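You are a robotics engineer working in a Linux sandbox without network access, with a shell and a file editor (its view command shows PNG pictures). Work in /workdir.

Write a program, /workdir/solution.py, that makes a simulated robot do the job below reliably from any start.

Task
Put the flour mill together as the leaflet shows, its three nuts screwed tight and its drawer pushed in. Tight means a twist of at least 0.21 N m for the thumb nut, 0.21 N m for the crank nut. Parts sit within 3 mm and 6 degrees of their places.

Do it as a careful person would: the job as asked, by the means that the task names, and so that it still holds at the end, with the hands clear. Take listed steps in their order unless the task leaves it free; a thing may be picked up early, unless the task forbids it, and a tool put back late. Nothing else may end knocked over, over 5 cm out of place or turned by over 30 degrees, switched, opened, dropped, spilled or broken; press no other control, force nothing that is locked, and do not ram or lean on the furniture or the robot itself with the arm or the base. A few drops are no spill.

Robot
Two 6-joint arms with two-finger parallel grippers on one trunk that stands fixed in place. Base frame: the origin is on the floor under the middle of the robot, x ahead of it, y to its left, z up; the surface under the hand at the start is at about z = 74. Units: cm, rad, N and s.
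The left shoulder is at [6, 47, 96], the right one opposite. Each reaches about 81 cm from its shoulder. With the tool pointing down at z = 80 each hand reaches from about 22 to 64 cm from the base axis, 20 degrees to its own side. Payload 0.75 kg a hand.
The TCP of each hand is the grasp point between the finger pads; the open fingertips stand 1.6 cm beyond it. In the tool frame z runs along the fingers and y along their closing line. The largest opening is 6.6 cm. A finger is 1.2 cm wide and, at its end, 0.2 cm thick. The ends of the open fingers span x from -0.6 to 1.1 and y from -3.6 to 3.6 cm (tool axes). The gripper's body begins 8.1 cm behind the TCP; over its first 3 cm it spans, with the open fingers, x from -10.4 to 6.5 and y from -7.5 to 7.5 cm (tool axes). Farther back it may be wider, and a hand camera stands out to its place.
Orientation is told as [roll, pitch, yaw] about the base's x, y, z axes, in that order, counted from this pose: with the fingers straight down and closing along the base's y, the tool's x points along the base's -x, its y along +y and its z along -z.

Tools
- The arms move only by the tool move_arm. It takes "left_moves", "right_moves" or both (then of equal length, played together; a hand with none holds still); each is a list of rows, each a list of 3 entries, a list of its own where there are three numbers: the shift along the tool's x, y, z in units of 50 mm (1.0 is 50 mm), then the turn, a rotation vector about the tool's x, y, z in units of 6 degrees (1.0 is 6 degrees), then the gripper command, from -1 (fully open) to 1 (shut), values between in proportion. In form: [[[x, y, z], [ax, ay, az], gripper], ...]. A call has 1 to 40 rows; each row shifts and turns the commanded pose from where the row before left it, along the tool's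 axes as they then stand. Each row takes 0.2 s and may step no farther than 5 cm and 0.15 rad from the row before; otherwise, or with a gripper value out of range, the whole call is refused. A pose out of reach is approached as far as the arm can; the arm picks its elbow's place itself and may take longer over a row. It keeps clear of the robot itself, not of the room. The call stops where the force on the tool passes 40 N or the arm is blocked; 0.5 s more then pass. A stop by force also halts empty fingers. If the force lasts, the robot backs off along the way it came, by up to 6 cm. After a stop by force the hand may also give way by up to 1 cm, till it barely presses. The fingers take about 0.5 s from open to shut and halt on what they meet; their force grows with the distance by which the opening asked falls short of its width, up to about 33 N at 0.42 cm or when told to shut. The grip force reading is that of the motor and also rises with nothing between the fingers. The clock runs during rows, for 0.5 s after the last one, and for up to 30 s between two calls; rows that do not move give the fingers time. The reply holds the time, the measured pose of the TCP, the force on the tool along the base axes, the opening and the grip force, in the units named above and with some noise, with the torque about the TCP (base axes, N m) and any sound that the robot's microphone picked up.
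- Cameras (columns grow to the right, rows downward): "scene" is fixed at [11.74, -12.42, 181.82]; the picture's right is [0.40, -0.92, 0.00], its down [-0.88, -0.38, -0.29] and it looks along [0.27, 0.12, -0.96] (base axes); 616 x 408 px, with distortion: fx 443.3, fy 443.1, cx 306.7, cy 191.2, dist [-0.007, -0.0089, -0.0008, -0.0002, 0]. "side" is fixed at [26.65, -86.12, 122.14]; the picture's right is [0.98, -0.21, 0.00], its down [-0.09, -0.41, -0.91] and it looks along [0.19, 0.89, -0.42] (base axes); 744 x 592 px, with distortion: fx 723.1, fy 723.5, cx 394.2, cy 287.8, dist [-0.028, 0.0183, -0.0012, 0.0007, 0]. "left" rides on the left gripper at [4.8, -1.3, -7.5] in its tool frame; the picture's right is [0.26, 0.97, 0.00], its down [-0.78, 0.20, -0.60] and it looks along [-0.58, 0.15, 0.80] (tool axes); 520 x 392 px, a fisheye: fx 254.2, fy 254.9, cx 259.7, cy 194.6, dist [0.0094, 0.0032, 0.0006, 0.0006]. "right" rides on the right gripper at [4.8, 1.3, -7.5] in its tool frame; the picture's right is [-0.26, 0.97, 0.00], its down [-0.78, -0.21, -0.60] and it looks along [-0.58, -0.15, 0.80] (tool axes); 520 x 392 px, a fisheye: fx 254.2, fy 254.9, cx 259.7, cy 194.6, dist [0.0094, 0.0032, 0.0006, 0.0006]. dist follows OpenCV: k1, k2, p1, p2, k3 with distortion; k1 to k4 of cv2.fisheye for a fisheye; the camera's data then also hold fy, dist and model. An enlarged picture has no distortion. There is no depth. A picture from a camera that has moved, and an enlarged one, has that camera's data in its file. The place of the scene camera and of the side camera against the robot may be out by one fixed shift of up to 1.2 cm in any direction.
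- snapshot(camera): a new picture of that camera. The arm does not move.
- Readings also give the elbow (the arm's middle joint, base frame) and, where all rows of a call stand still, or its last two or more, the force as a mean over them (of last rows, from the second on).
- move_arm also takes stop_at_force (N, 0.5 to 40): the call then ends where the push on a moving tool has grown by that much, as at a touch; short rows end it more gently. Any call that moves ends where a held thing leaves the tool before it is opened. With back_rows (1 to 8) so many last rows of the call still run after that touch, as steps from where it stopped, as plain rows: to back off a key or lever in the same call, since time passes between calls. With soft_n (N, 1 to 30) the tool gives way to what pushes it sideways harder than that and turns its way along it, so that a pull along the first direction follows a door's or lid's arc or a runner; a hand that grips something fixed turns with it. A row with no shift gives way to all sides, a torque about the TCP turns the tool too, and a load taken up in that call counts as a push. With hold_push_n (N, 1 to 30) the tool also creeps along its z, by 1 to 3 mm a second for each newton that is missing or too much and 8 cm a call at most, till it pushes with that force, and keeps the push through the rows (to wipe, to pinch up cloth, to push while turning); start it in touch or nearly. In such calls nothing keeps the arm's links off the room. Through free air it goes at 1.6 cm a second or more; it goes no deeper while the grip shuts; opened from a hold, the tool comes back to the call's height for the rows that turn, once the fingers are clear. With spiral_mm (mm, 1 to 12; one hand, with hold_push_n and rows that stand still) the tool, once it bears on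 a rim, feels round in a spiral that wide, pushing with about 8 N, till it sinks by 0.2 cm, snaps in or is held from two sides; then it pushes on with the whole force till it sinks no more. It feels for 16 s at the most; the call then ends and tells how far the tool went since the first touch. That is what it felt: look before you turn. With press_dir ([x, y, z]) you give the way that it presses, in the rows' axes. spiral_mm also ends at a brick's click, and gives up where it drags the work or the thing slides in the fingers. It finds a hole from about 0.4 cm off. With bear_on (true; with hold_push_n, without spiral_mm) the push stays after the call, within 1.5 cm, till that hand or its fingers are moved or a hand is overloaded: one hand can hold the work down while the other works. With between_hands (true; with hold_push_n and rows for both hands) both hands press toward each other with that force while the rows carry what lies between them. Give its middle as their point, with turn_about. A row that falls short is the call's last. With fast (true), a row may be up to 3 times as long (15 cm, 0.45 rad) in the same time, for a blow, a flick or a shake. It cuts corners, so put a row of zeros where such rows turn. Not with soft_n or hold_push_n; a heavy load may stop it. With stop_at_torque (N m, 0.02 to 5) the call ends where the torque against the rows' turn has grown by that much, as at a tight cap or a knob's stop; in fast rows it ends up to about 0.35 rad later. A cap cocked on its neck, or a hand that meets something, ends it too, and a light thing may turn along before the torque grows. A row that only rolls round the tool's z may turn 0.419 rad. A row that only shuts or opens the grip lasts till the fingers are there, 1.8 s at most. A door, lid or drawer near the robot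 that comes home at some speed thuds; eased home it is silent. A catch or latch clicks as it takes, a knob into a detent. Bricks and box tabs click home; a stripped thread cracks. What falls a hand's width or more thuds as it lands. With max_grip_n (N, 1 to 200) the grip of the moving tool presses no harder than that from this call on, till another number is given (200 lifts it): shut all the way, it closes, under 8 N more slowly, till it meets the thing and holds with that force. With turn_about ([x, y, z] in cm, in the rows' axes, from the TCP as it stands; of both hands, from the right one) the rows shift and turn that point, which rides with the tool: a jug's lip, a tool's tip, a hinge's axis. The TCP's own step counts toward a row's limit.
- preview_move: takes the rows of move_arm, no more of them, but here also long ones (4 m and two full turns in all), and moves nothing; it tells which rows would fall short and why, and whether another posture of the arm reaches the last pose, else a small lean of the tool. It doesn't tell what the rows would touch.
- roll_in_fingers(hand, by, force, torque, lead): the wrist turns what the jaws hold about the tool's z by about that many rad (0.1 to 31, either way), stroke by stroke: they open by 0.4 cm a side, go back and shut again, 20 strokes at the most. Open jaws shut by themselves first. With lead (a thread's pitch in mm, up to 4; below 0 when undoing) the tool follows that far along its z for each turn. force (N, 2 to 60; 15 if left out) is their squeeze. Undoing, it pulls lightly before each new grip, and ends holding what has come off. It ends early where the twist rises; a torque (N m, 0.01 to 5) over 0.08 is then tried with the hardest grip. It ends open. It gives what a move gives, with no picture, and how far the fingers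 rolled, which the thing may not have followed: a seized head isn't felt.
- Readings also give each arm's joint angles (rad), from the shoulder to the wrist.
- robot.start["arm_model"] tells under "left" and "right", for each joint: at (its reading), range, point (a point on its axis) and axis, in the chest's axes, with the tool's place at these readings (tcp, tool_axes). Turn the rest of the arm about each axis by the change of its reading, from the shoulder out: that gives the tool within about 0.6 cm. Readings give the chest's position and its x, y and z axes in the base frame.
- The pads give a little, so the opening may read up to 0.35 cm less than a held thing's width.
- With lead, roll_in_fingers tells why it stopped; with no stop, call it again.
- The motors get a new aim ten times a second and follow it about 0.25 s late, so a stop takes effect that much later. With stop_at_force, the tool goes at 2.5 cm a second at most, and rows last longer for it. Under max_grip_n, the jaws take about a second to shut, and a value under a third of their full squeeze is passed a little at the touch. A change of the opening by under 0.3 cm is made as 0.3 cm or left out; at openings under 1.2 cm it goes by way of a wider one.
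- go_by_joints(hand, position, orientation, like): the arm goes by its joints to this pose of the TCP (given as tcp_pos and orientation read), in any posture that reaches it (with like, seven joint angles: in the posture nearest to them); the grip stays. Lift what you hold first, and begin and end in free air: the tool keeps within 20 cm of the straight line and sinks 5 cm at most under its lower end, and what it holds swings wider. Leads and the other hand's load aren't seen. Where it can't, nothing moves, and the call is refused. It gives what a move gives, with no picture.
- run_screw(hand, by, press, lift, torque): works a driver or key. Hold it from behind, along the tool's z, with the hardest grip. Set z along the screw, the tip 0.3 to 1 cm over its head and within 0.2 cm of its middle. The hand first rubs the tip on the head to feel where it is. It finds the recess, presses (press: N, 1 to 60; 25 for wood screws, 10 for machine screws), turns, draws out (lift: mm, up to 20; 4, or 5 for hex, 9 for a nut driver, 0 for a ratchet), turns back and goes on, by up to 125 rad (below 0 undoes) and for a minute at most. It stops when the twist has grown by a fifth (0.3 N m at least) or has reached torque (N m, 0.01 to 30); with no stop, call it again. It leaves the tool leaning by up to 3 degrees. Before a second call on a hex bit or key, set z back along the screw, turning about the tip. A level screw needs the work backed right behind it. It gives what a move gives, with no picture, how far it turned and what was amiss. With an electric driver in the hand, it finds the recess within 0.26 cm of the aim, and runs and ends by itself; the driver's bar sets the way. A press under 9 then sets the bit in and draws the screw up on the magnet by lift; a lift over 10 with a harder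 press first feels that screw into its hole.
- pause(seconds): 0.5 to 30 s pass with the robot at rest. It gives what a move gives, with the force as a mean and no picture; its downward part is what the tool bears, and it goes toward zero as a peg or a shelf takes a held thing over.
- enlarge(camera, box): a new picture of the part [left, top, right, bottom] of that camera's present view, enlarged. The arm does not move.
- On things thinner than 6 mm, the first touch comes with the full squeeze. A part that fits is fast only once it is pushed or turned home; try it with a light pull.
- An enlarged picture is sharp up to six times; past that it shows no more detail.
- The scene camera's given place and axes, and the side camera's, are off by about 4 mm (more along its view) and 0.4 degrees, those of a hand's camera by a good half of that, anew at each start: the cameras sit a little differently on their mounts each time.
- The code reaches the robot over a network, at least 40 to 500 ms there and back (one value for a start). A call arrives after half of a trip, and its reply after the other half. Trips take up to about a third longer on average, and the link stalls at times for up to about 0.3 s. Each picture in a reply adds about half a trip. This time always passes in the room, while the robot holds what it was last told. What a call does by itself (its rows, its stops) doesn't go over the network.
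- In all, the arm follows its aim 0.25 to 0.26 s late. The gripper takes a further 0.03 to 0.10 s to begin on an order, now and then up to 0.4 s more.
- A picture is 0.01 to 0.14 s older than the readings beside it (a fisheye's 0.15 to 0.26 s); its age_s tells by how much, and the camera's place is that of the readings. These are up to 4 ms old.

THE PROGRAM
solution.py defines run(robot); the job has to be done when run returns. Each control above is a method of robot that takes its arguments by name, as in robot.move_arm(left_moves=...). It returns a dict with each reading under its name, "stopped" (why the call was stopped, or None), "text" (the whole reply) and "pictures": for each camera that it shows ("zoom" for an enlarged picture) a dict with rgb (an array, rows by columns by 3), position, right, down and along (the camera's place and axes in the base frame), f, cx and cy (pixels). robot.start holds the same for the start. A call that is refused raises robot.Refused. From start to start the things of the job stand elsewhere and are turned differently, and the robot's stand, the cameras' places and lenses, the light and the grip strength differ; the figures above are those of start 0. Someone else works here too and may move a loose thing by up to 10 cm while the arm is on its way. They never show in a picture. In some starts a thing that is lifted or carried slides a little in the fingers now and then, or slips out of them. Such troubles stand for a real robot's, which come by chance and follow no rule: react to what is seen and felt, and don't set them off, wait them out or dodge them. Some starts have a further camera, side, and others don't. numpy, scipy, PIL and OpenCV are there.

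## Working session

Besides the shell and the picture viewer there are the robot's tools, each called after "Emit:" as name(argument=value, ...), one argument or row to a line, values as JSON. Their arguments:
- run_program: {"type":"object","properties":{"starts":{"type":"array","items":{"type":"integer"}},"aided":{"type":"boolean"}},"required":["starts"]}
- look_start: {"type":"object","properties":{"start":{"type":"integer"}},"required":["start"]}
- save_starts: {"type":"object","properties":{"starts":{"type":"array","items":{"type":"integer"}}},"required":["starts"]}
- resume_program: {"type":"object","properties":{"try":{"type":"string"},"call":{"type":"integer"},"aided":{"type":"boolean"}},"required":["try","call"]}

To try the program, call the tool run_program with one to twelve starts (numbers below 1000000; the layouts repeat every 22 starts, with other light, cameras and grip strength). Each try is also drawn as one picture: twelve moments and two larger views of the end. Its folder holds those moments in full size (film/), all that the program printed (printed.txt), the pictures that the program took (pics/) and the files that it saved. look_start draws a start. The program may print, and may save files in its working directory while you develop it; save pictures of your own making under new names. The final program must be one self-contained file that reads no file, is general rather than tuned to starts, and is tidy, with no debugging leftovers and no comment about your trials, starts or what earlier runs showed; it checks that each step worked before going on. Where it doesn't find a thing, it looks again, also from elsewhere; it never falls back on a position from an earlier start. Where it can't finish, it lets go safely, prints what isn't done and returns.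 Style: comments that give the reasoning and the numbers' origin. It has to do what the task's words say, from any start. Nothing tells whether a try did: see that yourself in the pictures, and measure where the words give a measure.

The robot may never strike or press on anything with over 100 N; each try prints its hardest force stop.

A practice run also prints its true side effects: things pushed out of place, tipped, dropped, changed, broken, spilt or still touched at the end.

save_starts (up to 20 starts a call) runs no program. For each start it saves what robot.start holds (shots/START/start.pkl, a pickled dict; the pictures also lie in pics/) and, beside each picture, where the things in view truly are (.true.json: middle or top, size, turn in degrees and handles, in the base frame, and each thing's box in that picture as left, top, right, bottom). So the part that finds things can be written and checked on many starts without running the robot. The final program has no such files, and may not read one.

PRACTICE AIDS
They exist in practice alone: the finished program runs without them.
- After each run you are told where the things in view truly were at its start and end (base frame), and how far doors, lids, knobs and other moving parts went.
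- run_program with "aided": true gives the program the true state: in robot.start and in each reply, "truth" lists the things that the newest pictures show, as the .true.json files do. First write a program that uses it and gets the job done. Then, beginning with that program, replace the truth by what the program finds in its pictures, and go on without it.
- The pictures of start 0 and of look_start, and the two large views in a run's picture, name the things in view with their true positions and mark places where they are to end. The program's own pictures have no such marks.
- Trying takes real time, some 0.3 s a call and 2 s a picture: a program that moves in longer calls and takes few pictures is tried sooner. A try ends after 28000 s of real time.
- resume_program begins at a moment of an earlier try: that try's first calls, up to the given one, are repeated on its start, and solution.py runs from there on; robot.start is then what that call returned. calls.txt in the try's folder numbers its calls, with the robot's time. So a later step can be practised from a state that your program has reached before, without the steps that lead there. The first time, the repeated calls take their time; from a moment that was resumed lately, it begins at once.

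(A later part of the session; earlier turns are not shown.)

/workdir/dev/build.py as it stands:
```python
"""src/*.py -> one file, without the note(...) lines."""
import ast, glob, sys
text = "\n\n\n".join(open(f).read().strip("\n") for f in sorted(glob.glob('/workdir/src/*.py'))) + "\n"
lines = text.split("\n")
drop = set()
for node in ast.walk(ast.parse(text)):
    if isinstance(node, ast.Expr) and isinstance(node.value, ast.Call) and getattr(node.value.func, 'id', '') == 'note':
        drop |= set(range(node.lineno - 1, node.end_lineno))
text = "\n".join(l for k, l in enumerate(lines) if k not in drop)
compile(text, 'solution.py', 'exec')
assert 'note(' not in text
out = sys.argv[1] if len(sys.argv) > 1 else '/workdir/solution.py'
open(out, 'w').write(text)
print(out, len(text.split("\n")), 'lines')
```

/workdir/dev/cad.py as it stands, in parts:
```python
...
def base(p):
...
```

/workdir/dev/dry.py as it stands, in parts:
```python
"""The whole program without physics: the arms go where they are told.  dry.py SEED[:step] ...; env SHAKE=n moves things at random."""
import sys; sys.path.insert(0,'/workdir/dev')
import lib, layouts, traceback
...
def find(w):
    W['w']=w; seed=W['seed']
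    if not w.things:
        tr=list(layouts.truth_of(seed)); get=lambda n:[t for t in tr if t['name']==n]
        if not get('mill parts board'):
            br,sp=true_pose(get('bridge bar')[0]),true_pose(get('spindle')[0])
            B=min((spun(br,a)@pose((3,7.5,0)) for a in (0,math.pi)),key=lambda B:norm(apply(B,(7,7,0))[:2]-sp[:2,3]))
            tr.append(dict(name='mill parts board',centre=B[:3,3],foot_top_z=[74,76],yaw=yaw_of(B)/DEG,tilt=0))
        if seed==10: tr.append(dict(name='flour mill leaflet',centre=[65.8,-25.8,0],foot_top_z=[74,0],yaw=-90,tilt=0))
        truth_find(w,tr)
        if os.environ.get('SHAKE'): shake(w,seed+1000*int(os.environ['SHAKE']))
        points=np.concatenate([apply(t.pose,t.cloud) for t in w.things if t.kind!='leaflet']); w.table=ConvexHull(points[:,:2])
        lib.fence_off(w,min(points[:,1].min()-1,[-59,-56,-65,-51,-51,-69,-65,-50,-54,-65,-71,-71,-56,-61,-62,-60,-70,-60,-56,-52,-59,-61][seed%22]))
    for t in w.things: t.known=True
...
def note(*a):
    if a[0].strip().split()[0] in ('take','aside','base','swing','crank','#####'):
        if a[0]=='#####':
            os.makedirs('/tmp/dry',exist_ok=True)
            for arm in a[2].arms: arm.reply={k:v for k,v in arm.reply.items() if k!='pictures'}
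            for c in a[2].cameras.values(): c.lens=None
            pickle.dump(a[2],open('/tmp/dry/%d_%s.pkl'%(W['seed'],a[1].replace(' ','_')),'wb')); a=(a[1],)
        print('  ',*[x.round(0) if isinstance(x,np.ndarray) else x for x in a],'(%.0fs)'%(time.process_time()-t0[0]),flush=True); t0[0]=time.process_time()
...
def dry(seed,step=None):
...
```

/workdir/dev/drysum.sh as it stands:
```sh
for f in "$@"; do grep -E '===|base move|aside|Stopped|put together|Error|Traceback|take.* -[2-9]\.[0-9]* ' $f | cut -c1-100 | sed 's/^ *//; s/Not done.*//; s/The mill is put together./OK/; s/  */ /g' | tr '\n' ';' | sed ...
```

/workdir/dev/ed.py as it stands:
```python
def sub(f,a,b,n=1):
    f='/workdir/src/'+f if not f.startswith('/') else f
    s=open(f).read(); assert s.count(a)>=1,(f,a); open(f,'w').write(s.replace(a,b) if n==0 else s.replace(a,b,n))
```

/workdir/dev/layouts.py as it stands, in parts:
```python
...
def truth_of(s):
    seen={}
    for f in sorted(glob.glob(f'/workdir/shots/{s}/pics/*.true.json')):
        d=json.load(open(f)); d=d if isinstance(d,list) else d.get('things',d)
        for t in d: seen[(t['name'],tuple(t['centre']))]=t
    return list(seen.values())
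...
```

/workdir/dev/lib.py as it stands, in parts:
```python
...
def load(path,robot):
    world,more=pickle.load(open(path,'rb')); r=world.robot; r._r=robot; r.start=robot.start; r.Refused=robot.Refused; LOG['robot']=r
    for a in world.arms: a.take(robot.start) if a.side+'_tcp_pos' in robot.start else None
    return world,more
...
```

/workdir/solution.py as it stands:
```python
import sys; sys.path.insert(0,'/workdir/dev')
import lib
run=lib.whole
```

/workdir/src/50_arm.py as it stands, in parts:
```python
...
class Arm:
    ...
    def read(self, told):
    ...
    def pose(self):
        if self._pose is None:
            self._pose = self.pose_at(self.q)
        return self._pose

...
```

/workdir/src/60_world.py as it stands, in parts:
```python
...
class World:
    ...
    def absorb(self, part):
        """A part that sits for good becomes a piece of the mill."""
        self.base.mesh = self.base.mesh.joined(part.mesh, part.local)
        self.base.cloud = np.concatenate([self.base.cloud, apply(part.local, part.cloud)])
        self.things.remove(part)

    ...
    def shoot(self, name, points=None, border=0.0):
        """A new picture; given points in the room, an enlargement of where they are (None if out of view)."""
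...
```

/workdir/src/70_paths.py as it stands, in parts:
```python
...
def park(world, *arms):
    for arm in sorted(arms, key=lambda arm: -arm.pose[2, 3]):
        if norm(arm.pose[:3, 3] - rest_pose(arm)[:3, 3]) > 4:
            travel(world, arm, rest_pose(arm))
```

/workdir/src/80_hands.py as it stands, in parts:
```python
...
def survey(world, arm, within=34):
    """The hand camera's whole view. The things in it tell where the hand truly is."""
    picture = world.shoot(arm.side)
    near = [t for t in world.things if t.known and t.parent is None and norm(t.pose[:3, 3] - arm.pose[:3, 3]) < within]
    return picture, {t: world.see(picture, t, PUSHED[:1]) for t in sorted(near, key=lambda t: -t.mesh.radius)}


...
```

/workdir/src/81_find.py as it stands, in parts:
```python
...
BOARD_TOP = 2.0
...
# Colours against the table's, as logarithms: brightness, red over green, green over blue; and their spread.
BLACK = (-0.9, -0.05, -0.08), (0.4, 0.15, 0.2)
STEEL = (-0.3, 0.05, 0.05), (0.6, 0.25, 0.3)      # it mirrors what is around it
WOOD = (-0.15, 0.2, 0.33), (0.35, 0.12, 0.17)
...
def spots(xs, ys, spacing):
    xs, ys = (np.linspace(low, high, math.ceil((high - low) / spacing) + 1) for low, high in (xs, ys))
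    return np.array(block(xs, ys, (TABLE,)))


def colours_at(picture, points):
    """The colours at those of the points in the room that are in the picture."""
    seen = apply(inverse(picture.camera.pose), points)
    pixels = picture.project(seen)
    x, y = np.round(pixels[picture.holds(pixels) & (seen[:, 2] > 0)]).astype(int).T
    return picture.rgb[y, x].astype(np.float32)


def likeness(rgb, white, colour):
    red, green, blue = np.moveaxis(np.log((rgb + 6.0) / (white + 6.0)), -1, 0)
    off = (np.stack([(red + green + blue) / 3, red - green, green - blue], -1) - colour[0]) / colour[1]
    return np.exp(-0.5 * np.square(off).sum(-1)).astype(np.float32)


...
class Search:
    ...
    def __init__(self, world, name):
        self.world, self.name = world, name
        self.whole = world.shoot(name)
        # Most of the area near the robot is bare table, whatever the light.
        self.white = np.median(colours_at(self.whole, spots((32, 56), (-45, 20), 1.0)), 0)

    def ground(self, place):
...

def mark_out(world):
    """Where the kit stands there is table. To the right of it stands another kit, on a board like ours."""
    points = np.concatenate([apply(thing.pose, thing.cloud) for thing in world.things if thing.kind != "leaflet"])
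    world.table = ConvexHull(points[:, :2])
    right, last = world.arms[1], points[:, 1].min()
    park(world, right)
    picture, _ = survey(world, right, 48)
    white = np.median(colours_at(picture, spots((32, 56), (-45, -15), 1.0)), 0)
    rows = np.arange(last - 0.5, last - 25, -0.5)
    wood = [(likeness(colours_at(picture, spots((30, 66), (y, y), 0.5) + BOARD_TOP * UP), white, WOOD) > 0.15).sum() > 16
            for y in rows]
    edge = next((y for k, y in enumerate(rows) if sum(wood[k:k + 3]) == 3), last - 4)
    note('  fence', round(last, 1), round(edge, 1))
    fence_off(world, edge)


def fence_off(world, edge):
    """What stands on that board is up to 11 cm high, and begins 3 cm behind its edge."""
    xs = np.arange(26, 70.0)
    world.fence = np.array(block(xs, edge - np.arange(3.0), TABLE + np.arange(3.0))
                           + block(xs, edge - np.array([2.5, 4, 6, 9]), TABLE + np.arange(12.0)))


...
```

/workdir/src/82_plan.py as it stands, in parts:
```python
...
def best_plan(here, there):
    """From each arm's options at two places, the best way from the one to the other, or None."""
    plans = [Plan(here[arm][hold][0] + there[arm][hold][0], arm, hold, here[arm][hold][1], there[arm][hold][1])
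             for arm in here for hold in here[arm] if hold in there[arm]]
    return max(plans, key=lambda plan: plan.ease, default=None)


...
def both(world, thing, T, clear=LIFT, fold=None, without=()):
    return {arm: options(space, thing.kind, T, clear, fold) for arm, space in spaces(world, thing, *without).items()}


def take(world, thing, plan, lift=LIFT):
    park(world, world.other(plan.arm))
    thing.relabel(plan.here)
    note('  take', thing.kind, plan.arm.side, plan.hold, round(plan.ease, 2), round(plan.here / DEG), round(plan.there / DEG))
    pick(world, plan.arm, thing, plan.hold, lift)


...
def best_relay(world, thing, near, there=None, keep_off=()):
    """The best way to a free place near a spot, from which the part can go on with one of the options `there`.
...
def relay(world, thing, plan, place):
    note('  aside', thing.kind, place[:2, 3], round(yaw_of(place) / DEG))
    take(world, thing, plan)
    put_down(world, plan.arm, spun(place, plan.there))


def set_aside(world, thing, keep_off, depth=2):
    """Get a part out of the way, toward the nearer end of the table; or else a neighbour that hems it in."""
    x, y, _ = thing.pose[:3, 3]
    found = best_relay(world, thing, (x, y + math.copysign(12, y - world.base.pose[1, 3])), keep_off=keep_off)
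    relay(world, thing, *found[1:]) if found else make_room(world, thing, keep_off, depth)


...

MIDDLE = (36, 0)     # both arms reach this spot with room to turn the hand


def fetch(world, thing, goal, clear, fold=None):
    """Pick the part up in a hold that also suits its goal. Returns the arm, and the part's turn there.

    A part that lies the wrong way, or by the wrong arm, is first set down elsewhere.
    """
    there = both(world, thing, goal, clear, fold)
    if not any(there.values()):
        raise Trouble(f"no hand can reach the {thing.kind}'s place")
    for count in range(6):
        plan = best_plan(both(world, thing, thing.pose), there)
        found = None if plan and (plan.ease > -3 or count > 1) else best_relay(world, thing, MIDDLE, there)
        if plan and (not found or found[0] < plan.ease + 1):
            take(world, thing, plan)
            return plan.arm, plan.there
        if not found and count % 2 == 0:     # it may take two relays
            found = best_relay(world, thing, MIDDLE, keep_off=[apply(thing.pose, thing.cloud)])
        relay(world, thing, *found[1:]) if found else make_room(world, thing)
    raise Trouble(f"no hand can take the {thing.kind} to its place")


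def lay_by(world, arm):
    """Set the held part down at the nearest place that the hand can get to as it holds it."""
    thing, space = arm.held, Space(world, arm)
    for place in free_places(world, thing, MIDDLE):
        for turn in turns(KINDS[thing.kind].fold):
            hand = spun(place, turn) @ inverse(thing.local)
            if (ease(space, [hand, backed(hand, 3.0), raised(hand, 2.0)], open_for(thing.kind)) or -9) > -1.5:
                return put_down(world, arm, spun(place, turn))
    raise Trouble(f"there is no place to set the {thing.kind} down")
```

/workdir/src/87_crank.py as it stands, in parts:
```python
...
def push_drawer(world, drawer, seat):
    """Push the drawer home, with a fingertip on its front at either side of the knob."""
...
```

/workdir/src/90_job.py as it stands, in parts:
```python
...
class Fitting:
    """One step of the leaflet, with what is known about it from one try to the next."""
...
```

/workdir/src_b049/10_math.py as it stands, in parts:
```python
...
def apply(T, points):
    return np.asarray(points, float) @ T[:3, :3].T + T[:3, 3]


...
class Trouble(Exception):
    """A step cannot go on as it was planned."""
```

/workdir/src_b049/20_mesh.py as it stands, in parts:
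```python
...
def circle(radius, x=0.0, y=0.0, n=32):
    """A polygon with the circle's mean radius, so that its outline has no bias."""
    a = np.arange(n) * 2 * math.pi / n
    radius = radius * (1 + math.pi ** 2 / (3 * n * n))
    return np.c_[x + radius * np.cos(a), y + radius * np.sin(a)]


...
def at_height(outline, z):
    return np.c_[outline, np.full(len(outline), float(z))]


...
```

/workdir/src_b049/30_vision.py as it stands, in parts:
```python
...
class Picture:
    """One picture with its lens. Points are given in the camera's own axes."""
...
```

```bash
cd /workdir; cat > /tmp/e4.py <<'EOF'
import sys; sys.path.insert(0,'/workdir/dev')
from ed import sub
s=open('/workdir/src/82_plan.py').read()
a=s.index('def set_aside'); b=s.index('def lay_by')
s=s[:a]+'''MIDDLE = (36, 0)     # both arms reach this spot with room to turn the hand


def disc(x, y, radius):
    return np.concatenate([at_height(circle(r, x, y), TABLE) for r in np.arange(1, radius, 2)])


def nearest_loose(world, thing, points):
    """The other loose parts, by their distance from some points."""
    tree = cKDTree(points)
    loose = [t for t in world.things if t is not thing and t.parent is None and KINDS[t.kind].holds]
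    return sorted(loose, key=lambda t: tree.query(apply(t.pose, t.cloud))[0].min())


def set_aside(world, thing, keep_off=(), depth=2):
    """Get a part out of the way, if possible not into the middle; or else a neighbour that hems it in."""
    for more in ([disc(*MIDDLE, 10)], []):
        found = best_relay(world, thing, thing.pose[:3, 3], keep_off=[*keep_off, *more])
        if found:
            return relay(world, thing, *found[1:])
    make_room(world, thing, keep_off, depth)


def make_room(world, thing, keep_off=(), depth=2):
    """Where its neighbours keep the hands from a part, move the nearest of them."""
    def count(*without):
        return sum(map(len, both(world, thing, thing.pose, without=without).values()))

    near, now = nearest_loose(world, thing, apply(thing.pose, thing.cloud))[:3], count()
    for others in [[t] for t in near] + [near[:2], near] if depth else ():
        if count(*others) > now:
            return set_aside(world, others[0], [disc(*apply(thing.pose, thing.mesh.middle)[:2], 12), *keep_off], depth - 1)
    raise Trouble(f"no hand can get at the {thing.kind}")


def fetch(world, thing, goal, clear, fold=None):
    """Pick the part up in a hold that also suits its goal. Returns the arm, and the part's turn there.

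    A part that lies the wrong way, or by the wrong arm, is first set down elsewhere.
    """
    there = both(world, thing, goal, clear, fold)
    if not any(there.values()):
        raise Trouble(f"no hand can reach the {thing.kind}'s place")
    for count in range(7):
        here = both(world, thing, thing.pose)
        plan = best_plan(here, there)
        found = None if plan and (plan.ease > -2.7 or count > 1) else best_relay(world, thing, MIDDLE, there)
        if plan and (not found or found[0] < plan.ease + 1):
            take(world, thing, plan)
            return plan.arm, plan.there
        if not found and count % 3 == 0:     # it may take two relays
            found = best_relay(world, thing, MIDDLE, keep_off=[apply(thing.pose, thing.cloud)])
        if found:
            relay(world, thing, *found[1:])
        elif any(here.values()) and count % 3 == 1:     # the middle may be crowded
            for other in nearest_loose(world, thing, [(*MIDDLE, TABLE)])[:1]:
                set_aside(world, other, [disc(*MIDDLE, 14)])
        else:
            make_room(world, thing)
    raise Trouble(f"no hand can take the {thing.kind} to its place")


'''+s[b:]
open('/workdir/src/82_plan.py','w').write(s)
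s=open('/workdir/src/81_find.py').read()
a=s.index('def mark_out'); b=s.index('def fence_off')
s=s[:a]+'''def first_run(marks, flags, default):
    """The first mark from which on three flags are set."""
    return next((mark for k, mark in enumerate(marks) if sum(flags[k:k + 3]) == 3), default)


def mark_out(world):
    """Find the table's front edge, and the other kit to the right of ours, which also stands on a wooden board."""
    points = np.concatenate([apply(thing.pose, thing.cloud) for thing in world.things if thing.kind != "leaflet"])[:, :2]
    park(world, *world.arms)
    picture, rows = world.shoot("scene"), np.arange(22, 45, 0.5)
    white = table_colour(picture)
    bare = [(likeness(colours_at(picture, spots((x, x), (-25, 20), 0.5)), white, BARE) > 0.3).sum() > 50 for x in rows]
    front = first_run(rows, bare, 45)
    picture, rows = survey(world, world.arms[1], 48)[0], points[:, 1].min() - np.arange(0.5, 25, 0.5)
    white = table_colour(picture)
    wood = [(likeness(colours_at(picture, spots((30, 66), (y, y), 0.5) + BOARD_TOP * UP), white, WOOD) > 0.15).sum() > 16
            for y in rows]
    note('  front', front, 'fence', round(rows[0], 1), first_run(rows, wood, None))
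    fence_off(world, points, front, first_run(rows, wood, rows[0] - 4))


'''+s[b:]
s=s.replace('''def fence_off(world, edge):
    """What stands on that board is up to 11 cm high, and begins 3 cm behind its edge."""
''','''def fence_off(world, kit, front, edge):
    """What stands on the other board is up to 11 cm high, and begins 3 cm behind its edge."""
    world.table = ConvexHull(np.concatenate([kit, [(front + 3.5, -25), (front + 3.5, 20)]]))
''')
s=s.replace('''        # Most of the area near the robot is bare table, whatever the light.
        self.white = np.median(colours_at(self.whole, spots((32, 56), (-45, 20), 1.0)), 0)
''','''        self.white = table_colour(self.whole)
''')
s=s.replace('''def likeness(''','''def table_colour(picture):
    """Most of the area near the robot is bare table, whatever the light."""
    return np.median(colours_at(picture, spots((34, 56), (-45, 20), 1.0)), 0)


def likeness(''',1)
s=s.replace('BLACK = (-0.9','BARE = (0, 0, 0), (0.3, 0.1, 0.12)\nBLACK = (-0.9')
open('/workdir/src/81_find.py','w').write(s)
sub('/workdir/dev/dry.py',"; w.table=ConvexHull(points[:,:2])","")
sub('/workdir/dev/dry.py',"lib.fence_off(w,","lib.fence_off(w,points[:,:2],w.base.pose[0,3]-(17 if seed==10 else 21),")
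EOF
python3 /tmp/e4.py; export OMP_NUM_THREADS=1; pkill -f dry.py; python3 - <<'EOF'
import sys; sys.path.insert(0,'/workdir/dev')
from lib import *
import layouts
class C: pass
for s in range(40):
    try: st=pickle.load(open(f'shots/{s}/start.pkl','rb'))
    except: continue
    P=Picture(st['pictures']['scene']); P.camera=C(); P.camera.pose=P.told
    white=table_colour(P); rows=np.arange(22,45,0.5)
    n=[(likeness(colours_at(P, spots((x, x), (-25, 20), 0.5)), white, BARE) > 0.3).sum() for x in rows]
    b=[t for t in layouts.truth_of(s) if t['name']=='flour mill base'][0]['centre']
    print(s,b[0],first_run(rows,[k>50 for k in n],45),first_run(rows,[k>25 for k in n],45),end=' | ')
EOF
(python3 dev/dry.py 16 20 21 > logs/dryA.txt 2>&1 &) ; SHAKE=1 timeout 400 python3 dev/dry.py 0 1 2 3 4 5 6 7 > logs/dryB.txt 2>&1; sh dev/drysum.sh logs/dry[AB].txt
```

```text
0 46.5 25.5 25.5 | 1 47.1 28.0 25.0 | 2 45.9 24.0 24.0 | 3 46.1 45 22.0 | 4 51.4 30.0 30.0 | 5 47.0 45 45 | 6 46.8 45 23.0 | 7 47.3 25.0 25.0 | 8 45.5 24.5 24.5 | 9 46.2 30.5 25.0 | 10 47.0 30.5 30.5 | 11 51.1 42.0 35.0 | 12 56.1 35.5 35.5 | 13 46.1 45 42.5 | 14 44.4 25.5 25.5 | 15 54.3 35.5 35.5 | 16 50.7 45 45 | 17 47.0 25.5 25.0 | 18 46.9 45 45 | 19 57.2 35.5 35.5 | 20 54.2 35.5 35.5 | 21 46.0 25.5 25.5 | 22 46.5 28.0 26.5 | 23 47.1 25.5 22.5 | 24 45.9 25.5 25.0 | 25 46.1 24.0 24.0 | 26 51.4 30.5 30.5 | 27 47.0 45 45 | 28 46.8 45 45 | 29 47.3 25.0 22.0 | 30 45.5 25.0 25.0 | 31 46.2 25.0 25.0 | 32 47.0 45 45 | 33 51.1 33.5 30.5 | 34 56.1 37.5 35.0 | 35 46.1 45 45 | 36 44.4 24.5 24.0 | 37 54.3 34.5 34.5 | 38 50.7 45 45 | 39 47.0 26.5 25.0 | 
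 layout 16;base move 6.6 2.9 [ 49. -13. -74.] [ 46. -10. -107.] ['thumb nut'] (19s);aside thumb nut [40. 12.] 0 (1s);base move 4.6 1.5 [ 46. -10. -107.] ['thumb nut'] (9s);aside thumb nut [ 34. -12.] 0 (1s);take bushing left (0, 42) -2.03 105 75 (1s);aside burr [34. 0.] 45 (8s);aside spacer [40. 3.] 0 (2s);aside bridge [34. 9.] 90 (1s);OK;
 layout 20;aside housing [ 55. -15.] 68 (7s);aside thumb nut [37. 18.] 0 (4s);aside housing [43. 0.] 90 (4s);take housing left (270, 48) -2.36 0 180 (2s);aside spacer [40. -3.] 0 (2s);take bridge left (0, 47) -2.85 0 0 (0s);aside crank [35. -2.] 23 (1s);OK;
 layout 21;take bushing left (0, 42) -2.62 345 75 (1s);aside burr [34. 0.] 23 (7s);aside spacer [43. 3.] 0 (2s);aside bridge [31. 0.] 90 (1s);aside thumb nut [37. 3.] 0 (2s);OK;
 layout 0;aside housing [ 43. -33.] 135 (7s);aside spacer [37. 3.] 0 (3s);take drawer right (90, 35) -2.12 0 0 (0s);OK;
 layout 1;take housing right (90, 48) -2.58 0 0 (2s);take crank right (180, 22) -2.03 0 270 (0s);OK;
 layout 2;take bushing left (0, 42) -2.22 0 75 (1s);aside burr [34. 0.] 45 (9s);aside spacer [37. 6.] 0 (2s);aside bridge [34. 3.] 23 (1s);Stopped: no hand can get at the thumb nut. ;
 layout 3;aside housing [31. -3.] 158 (7s);aside crank [36. -5.] 112 (1s);take drawer right (90, 35) -2.53 0 0 (0s);OK;
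 layout 4;base move 2.9 1.0 [ 49. 7. -113.] [] (13s);take housing left (270, 42) -2.72 0 180 (35s);take bridge left (0, 42) -2.09 0 0 (0s);aside crank [36. -5.] 112 (1s);aside drawer [34. -3.] -90 (3s);take drawer left (90, 30) -2.86 0 0 (7s);OK;
 layout 5;base move 1.9 1.0 [ 47. -8. -90.] [] (14s);take bushing left (0, 42) -2.54 150 75 (1s);aside housing [ 31. -12.] 23 (8s);aside spacer [43. 3.] 0 (2s);aside bridge [31. -9.] 135 (1s);aside drawer [31. -3.] -135 (1s);OK;
 layout 6;aside housing [ 34. -18.] 0 (8s);take housing right (90, 42) -2.01 0 0 (1s);aside spacer [37. -3.] 0 (2s);take bridge left (0, 42) -2.28 180 0 (0s);OK;
 layout 7;aside housing [49. -9.] 68 (3s);take housing left (90, 48) -3.65 180 0 (4s);aside crank [39. -5.] 112 (1s);
```

```bash
cd /workdir; pkill -f dry.py; cat > dev/sol_part.py <<'EOF'
import sys; sys.path.insert(0,'/workdir/dev')
import lib
from lib import *
def secure(self):
    world, thing, kind = self.world, self.thing, self.step.kind
    if kind == "drawer": push_drawer(world, thing, self.seat)
    if kind not in ("spindle", "crank"): world.absorb(thing)
Fitting.secure=secure
lib.turn_crank=lambda *a:None
run=lib.whole
EOF
cp dev/sol_part.py solution.py; python3 dev/build.py /tmp/tidy.py
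```

```text
/tmp/tidy.py 2856 lines
```

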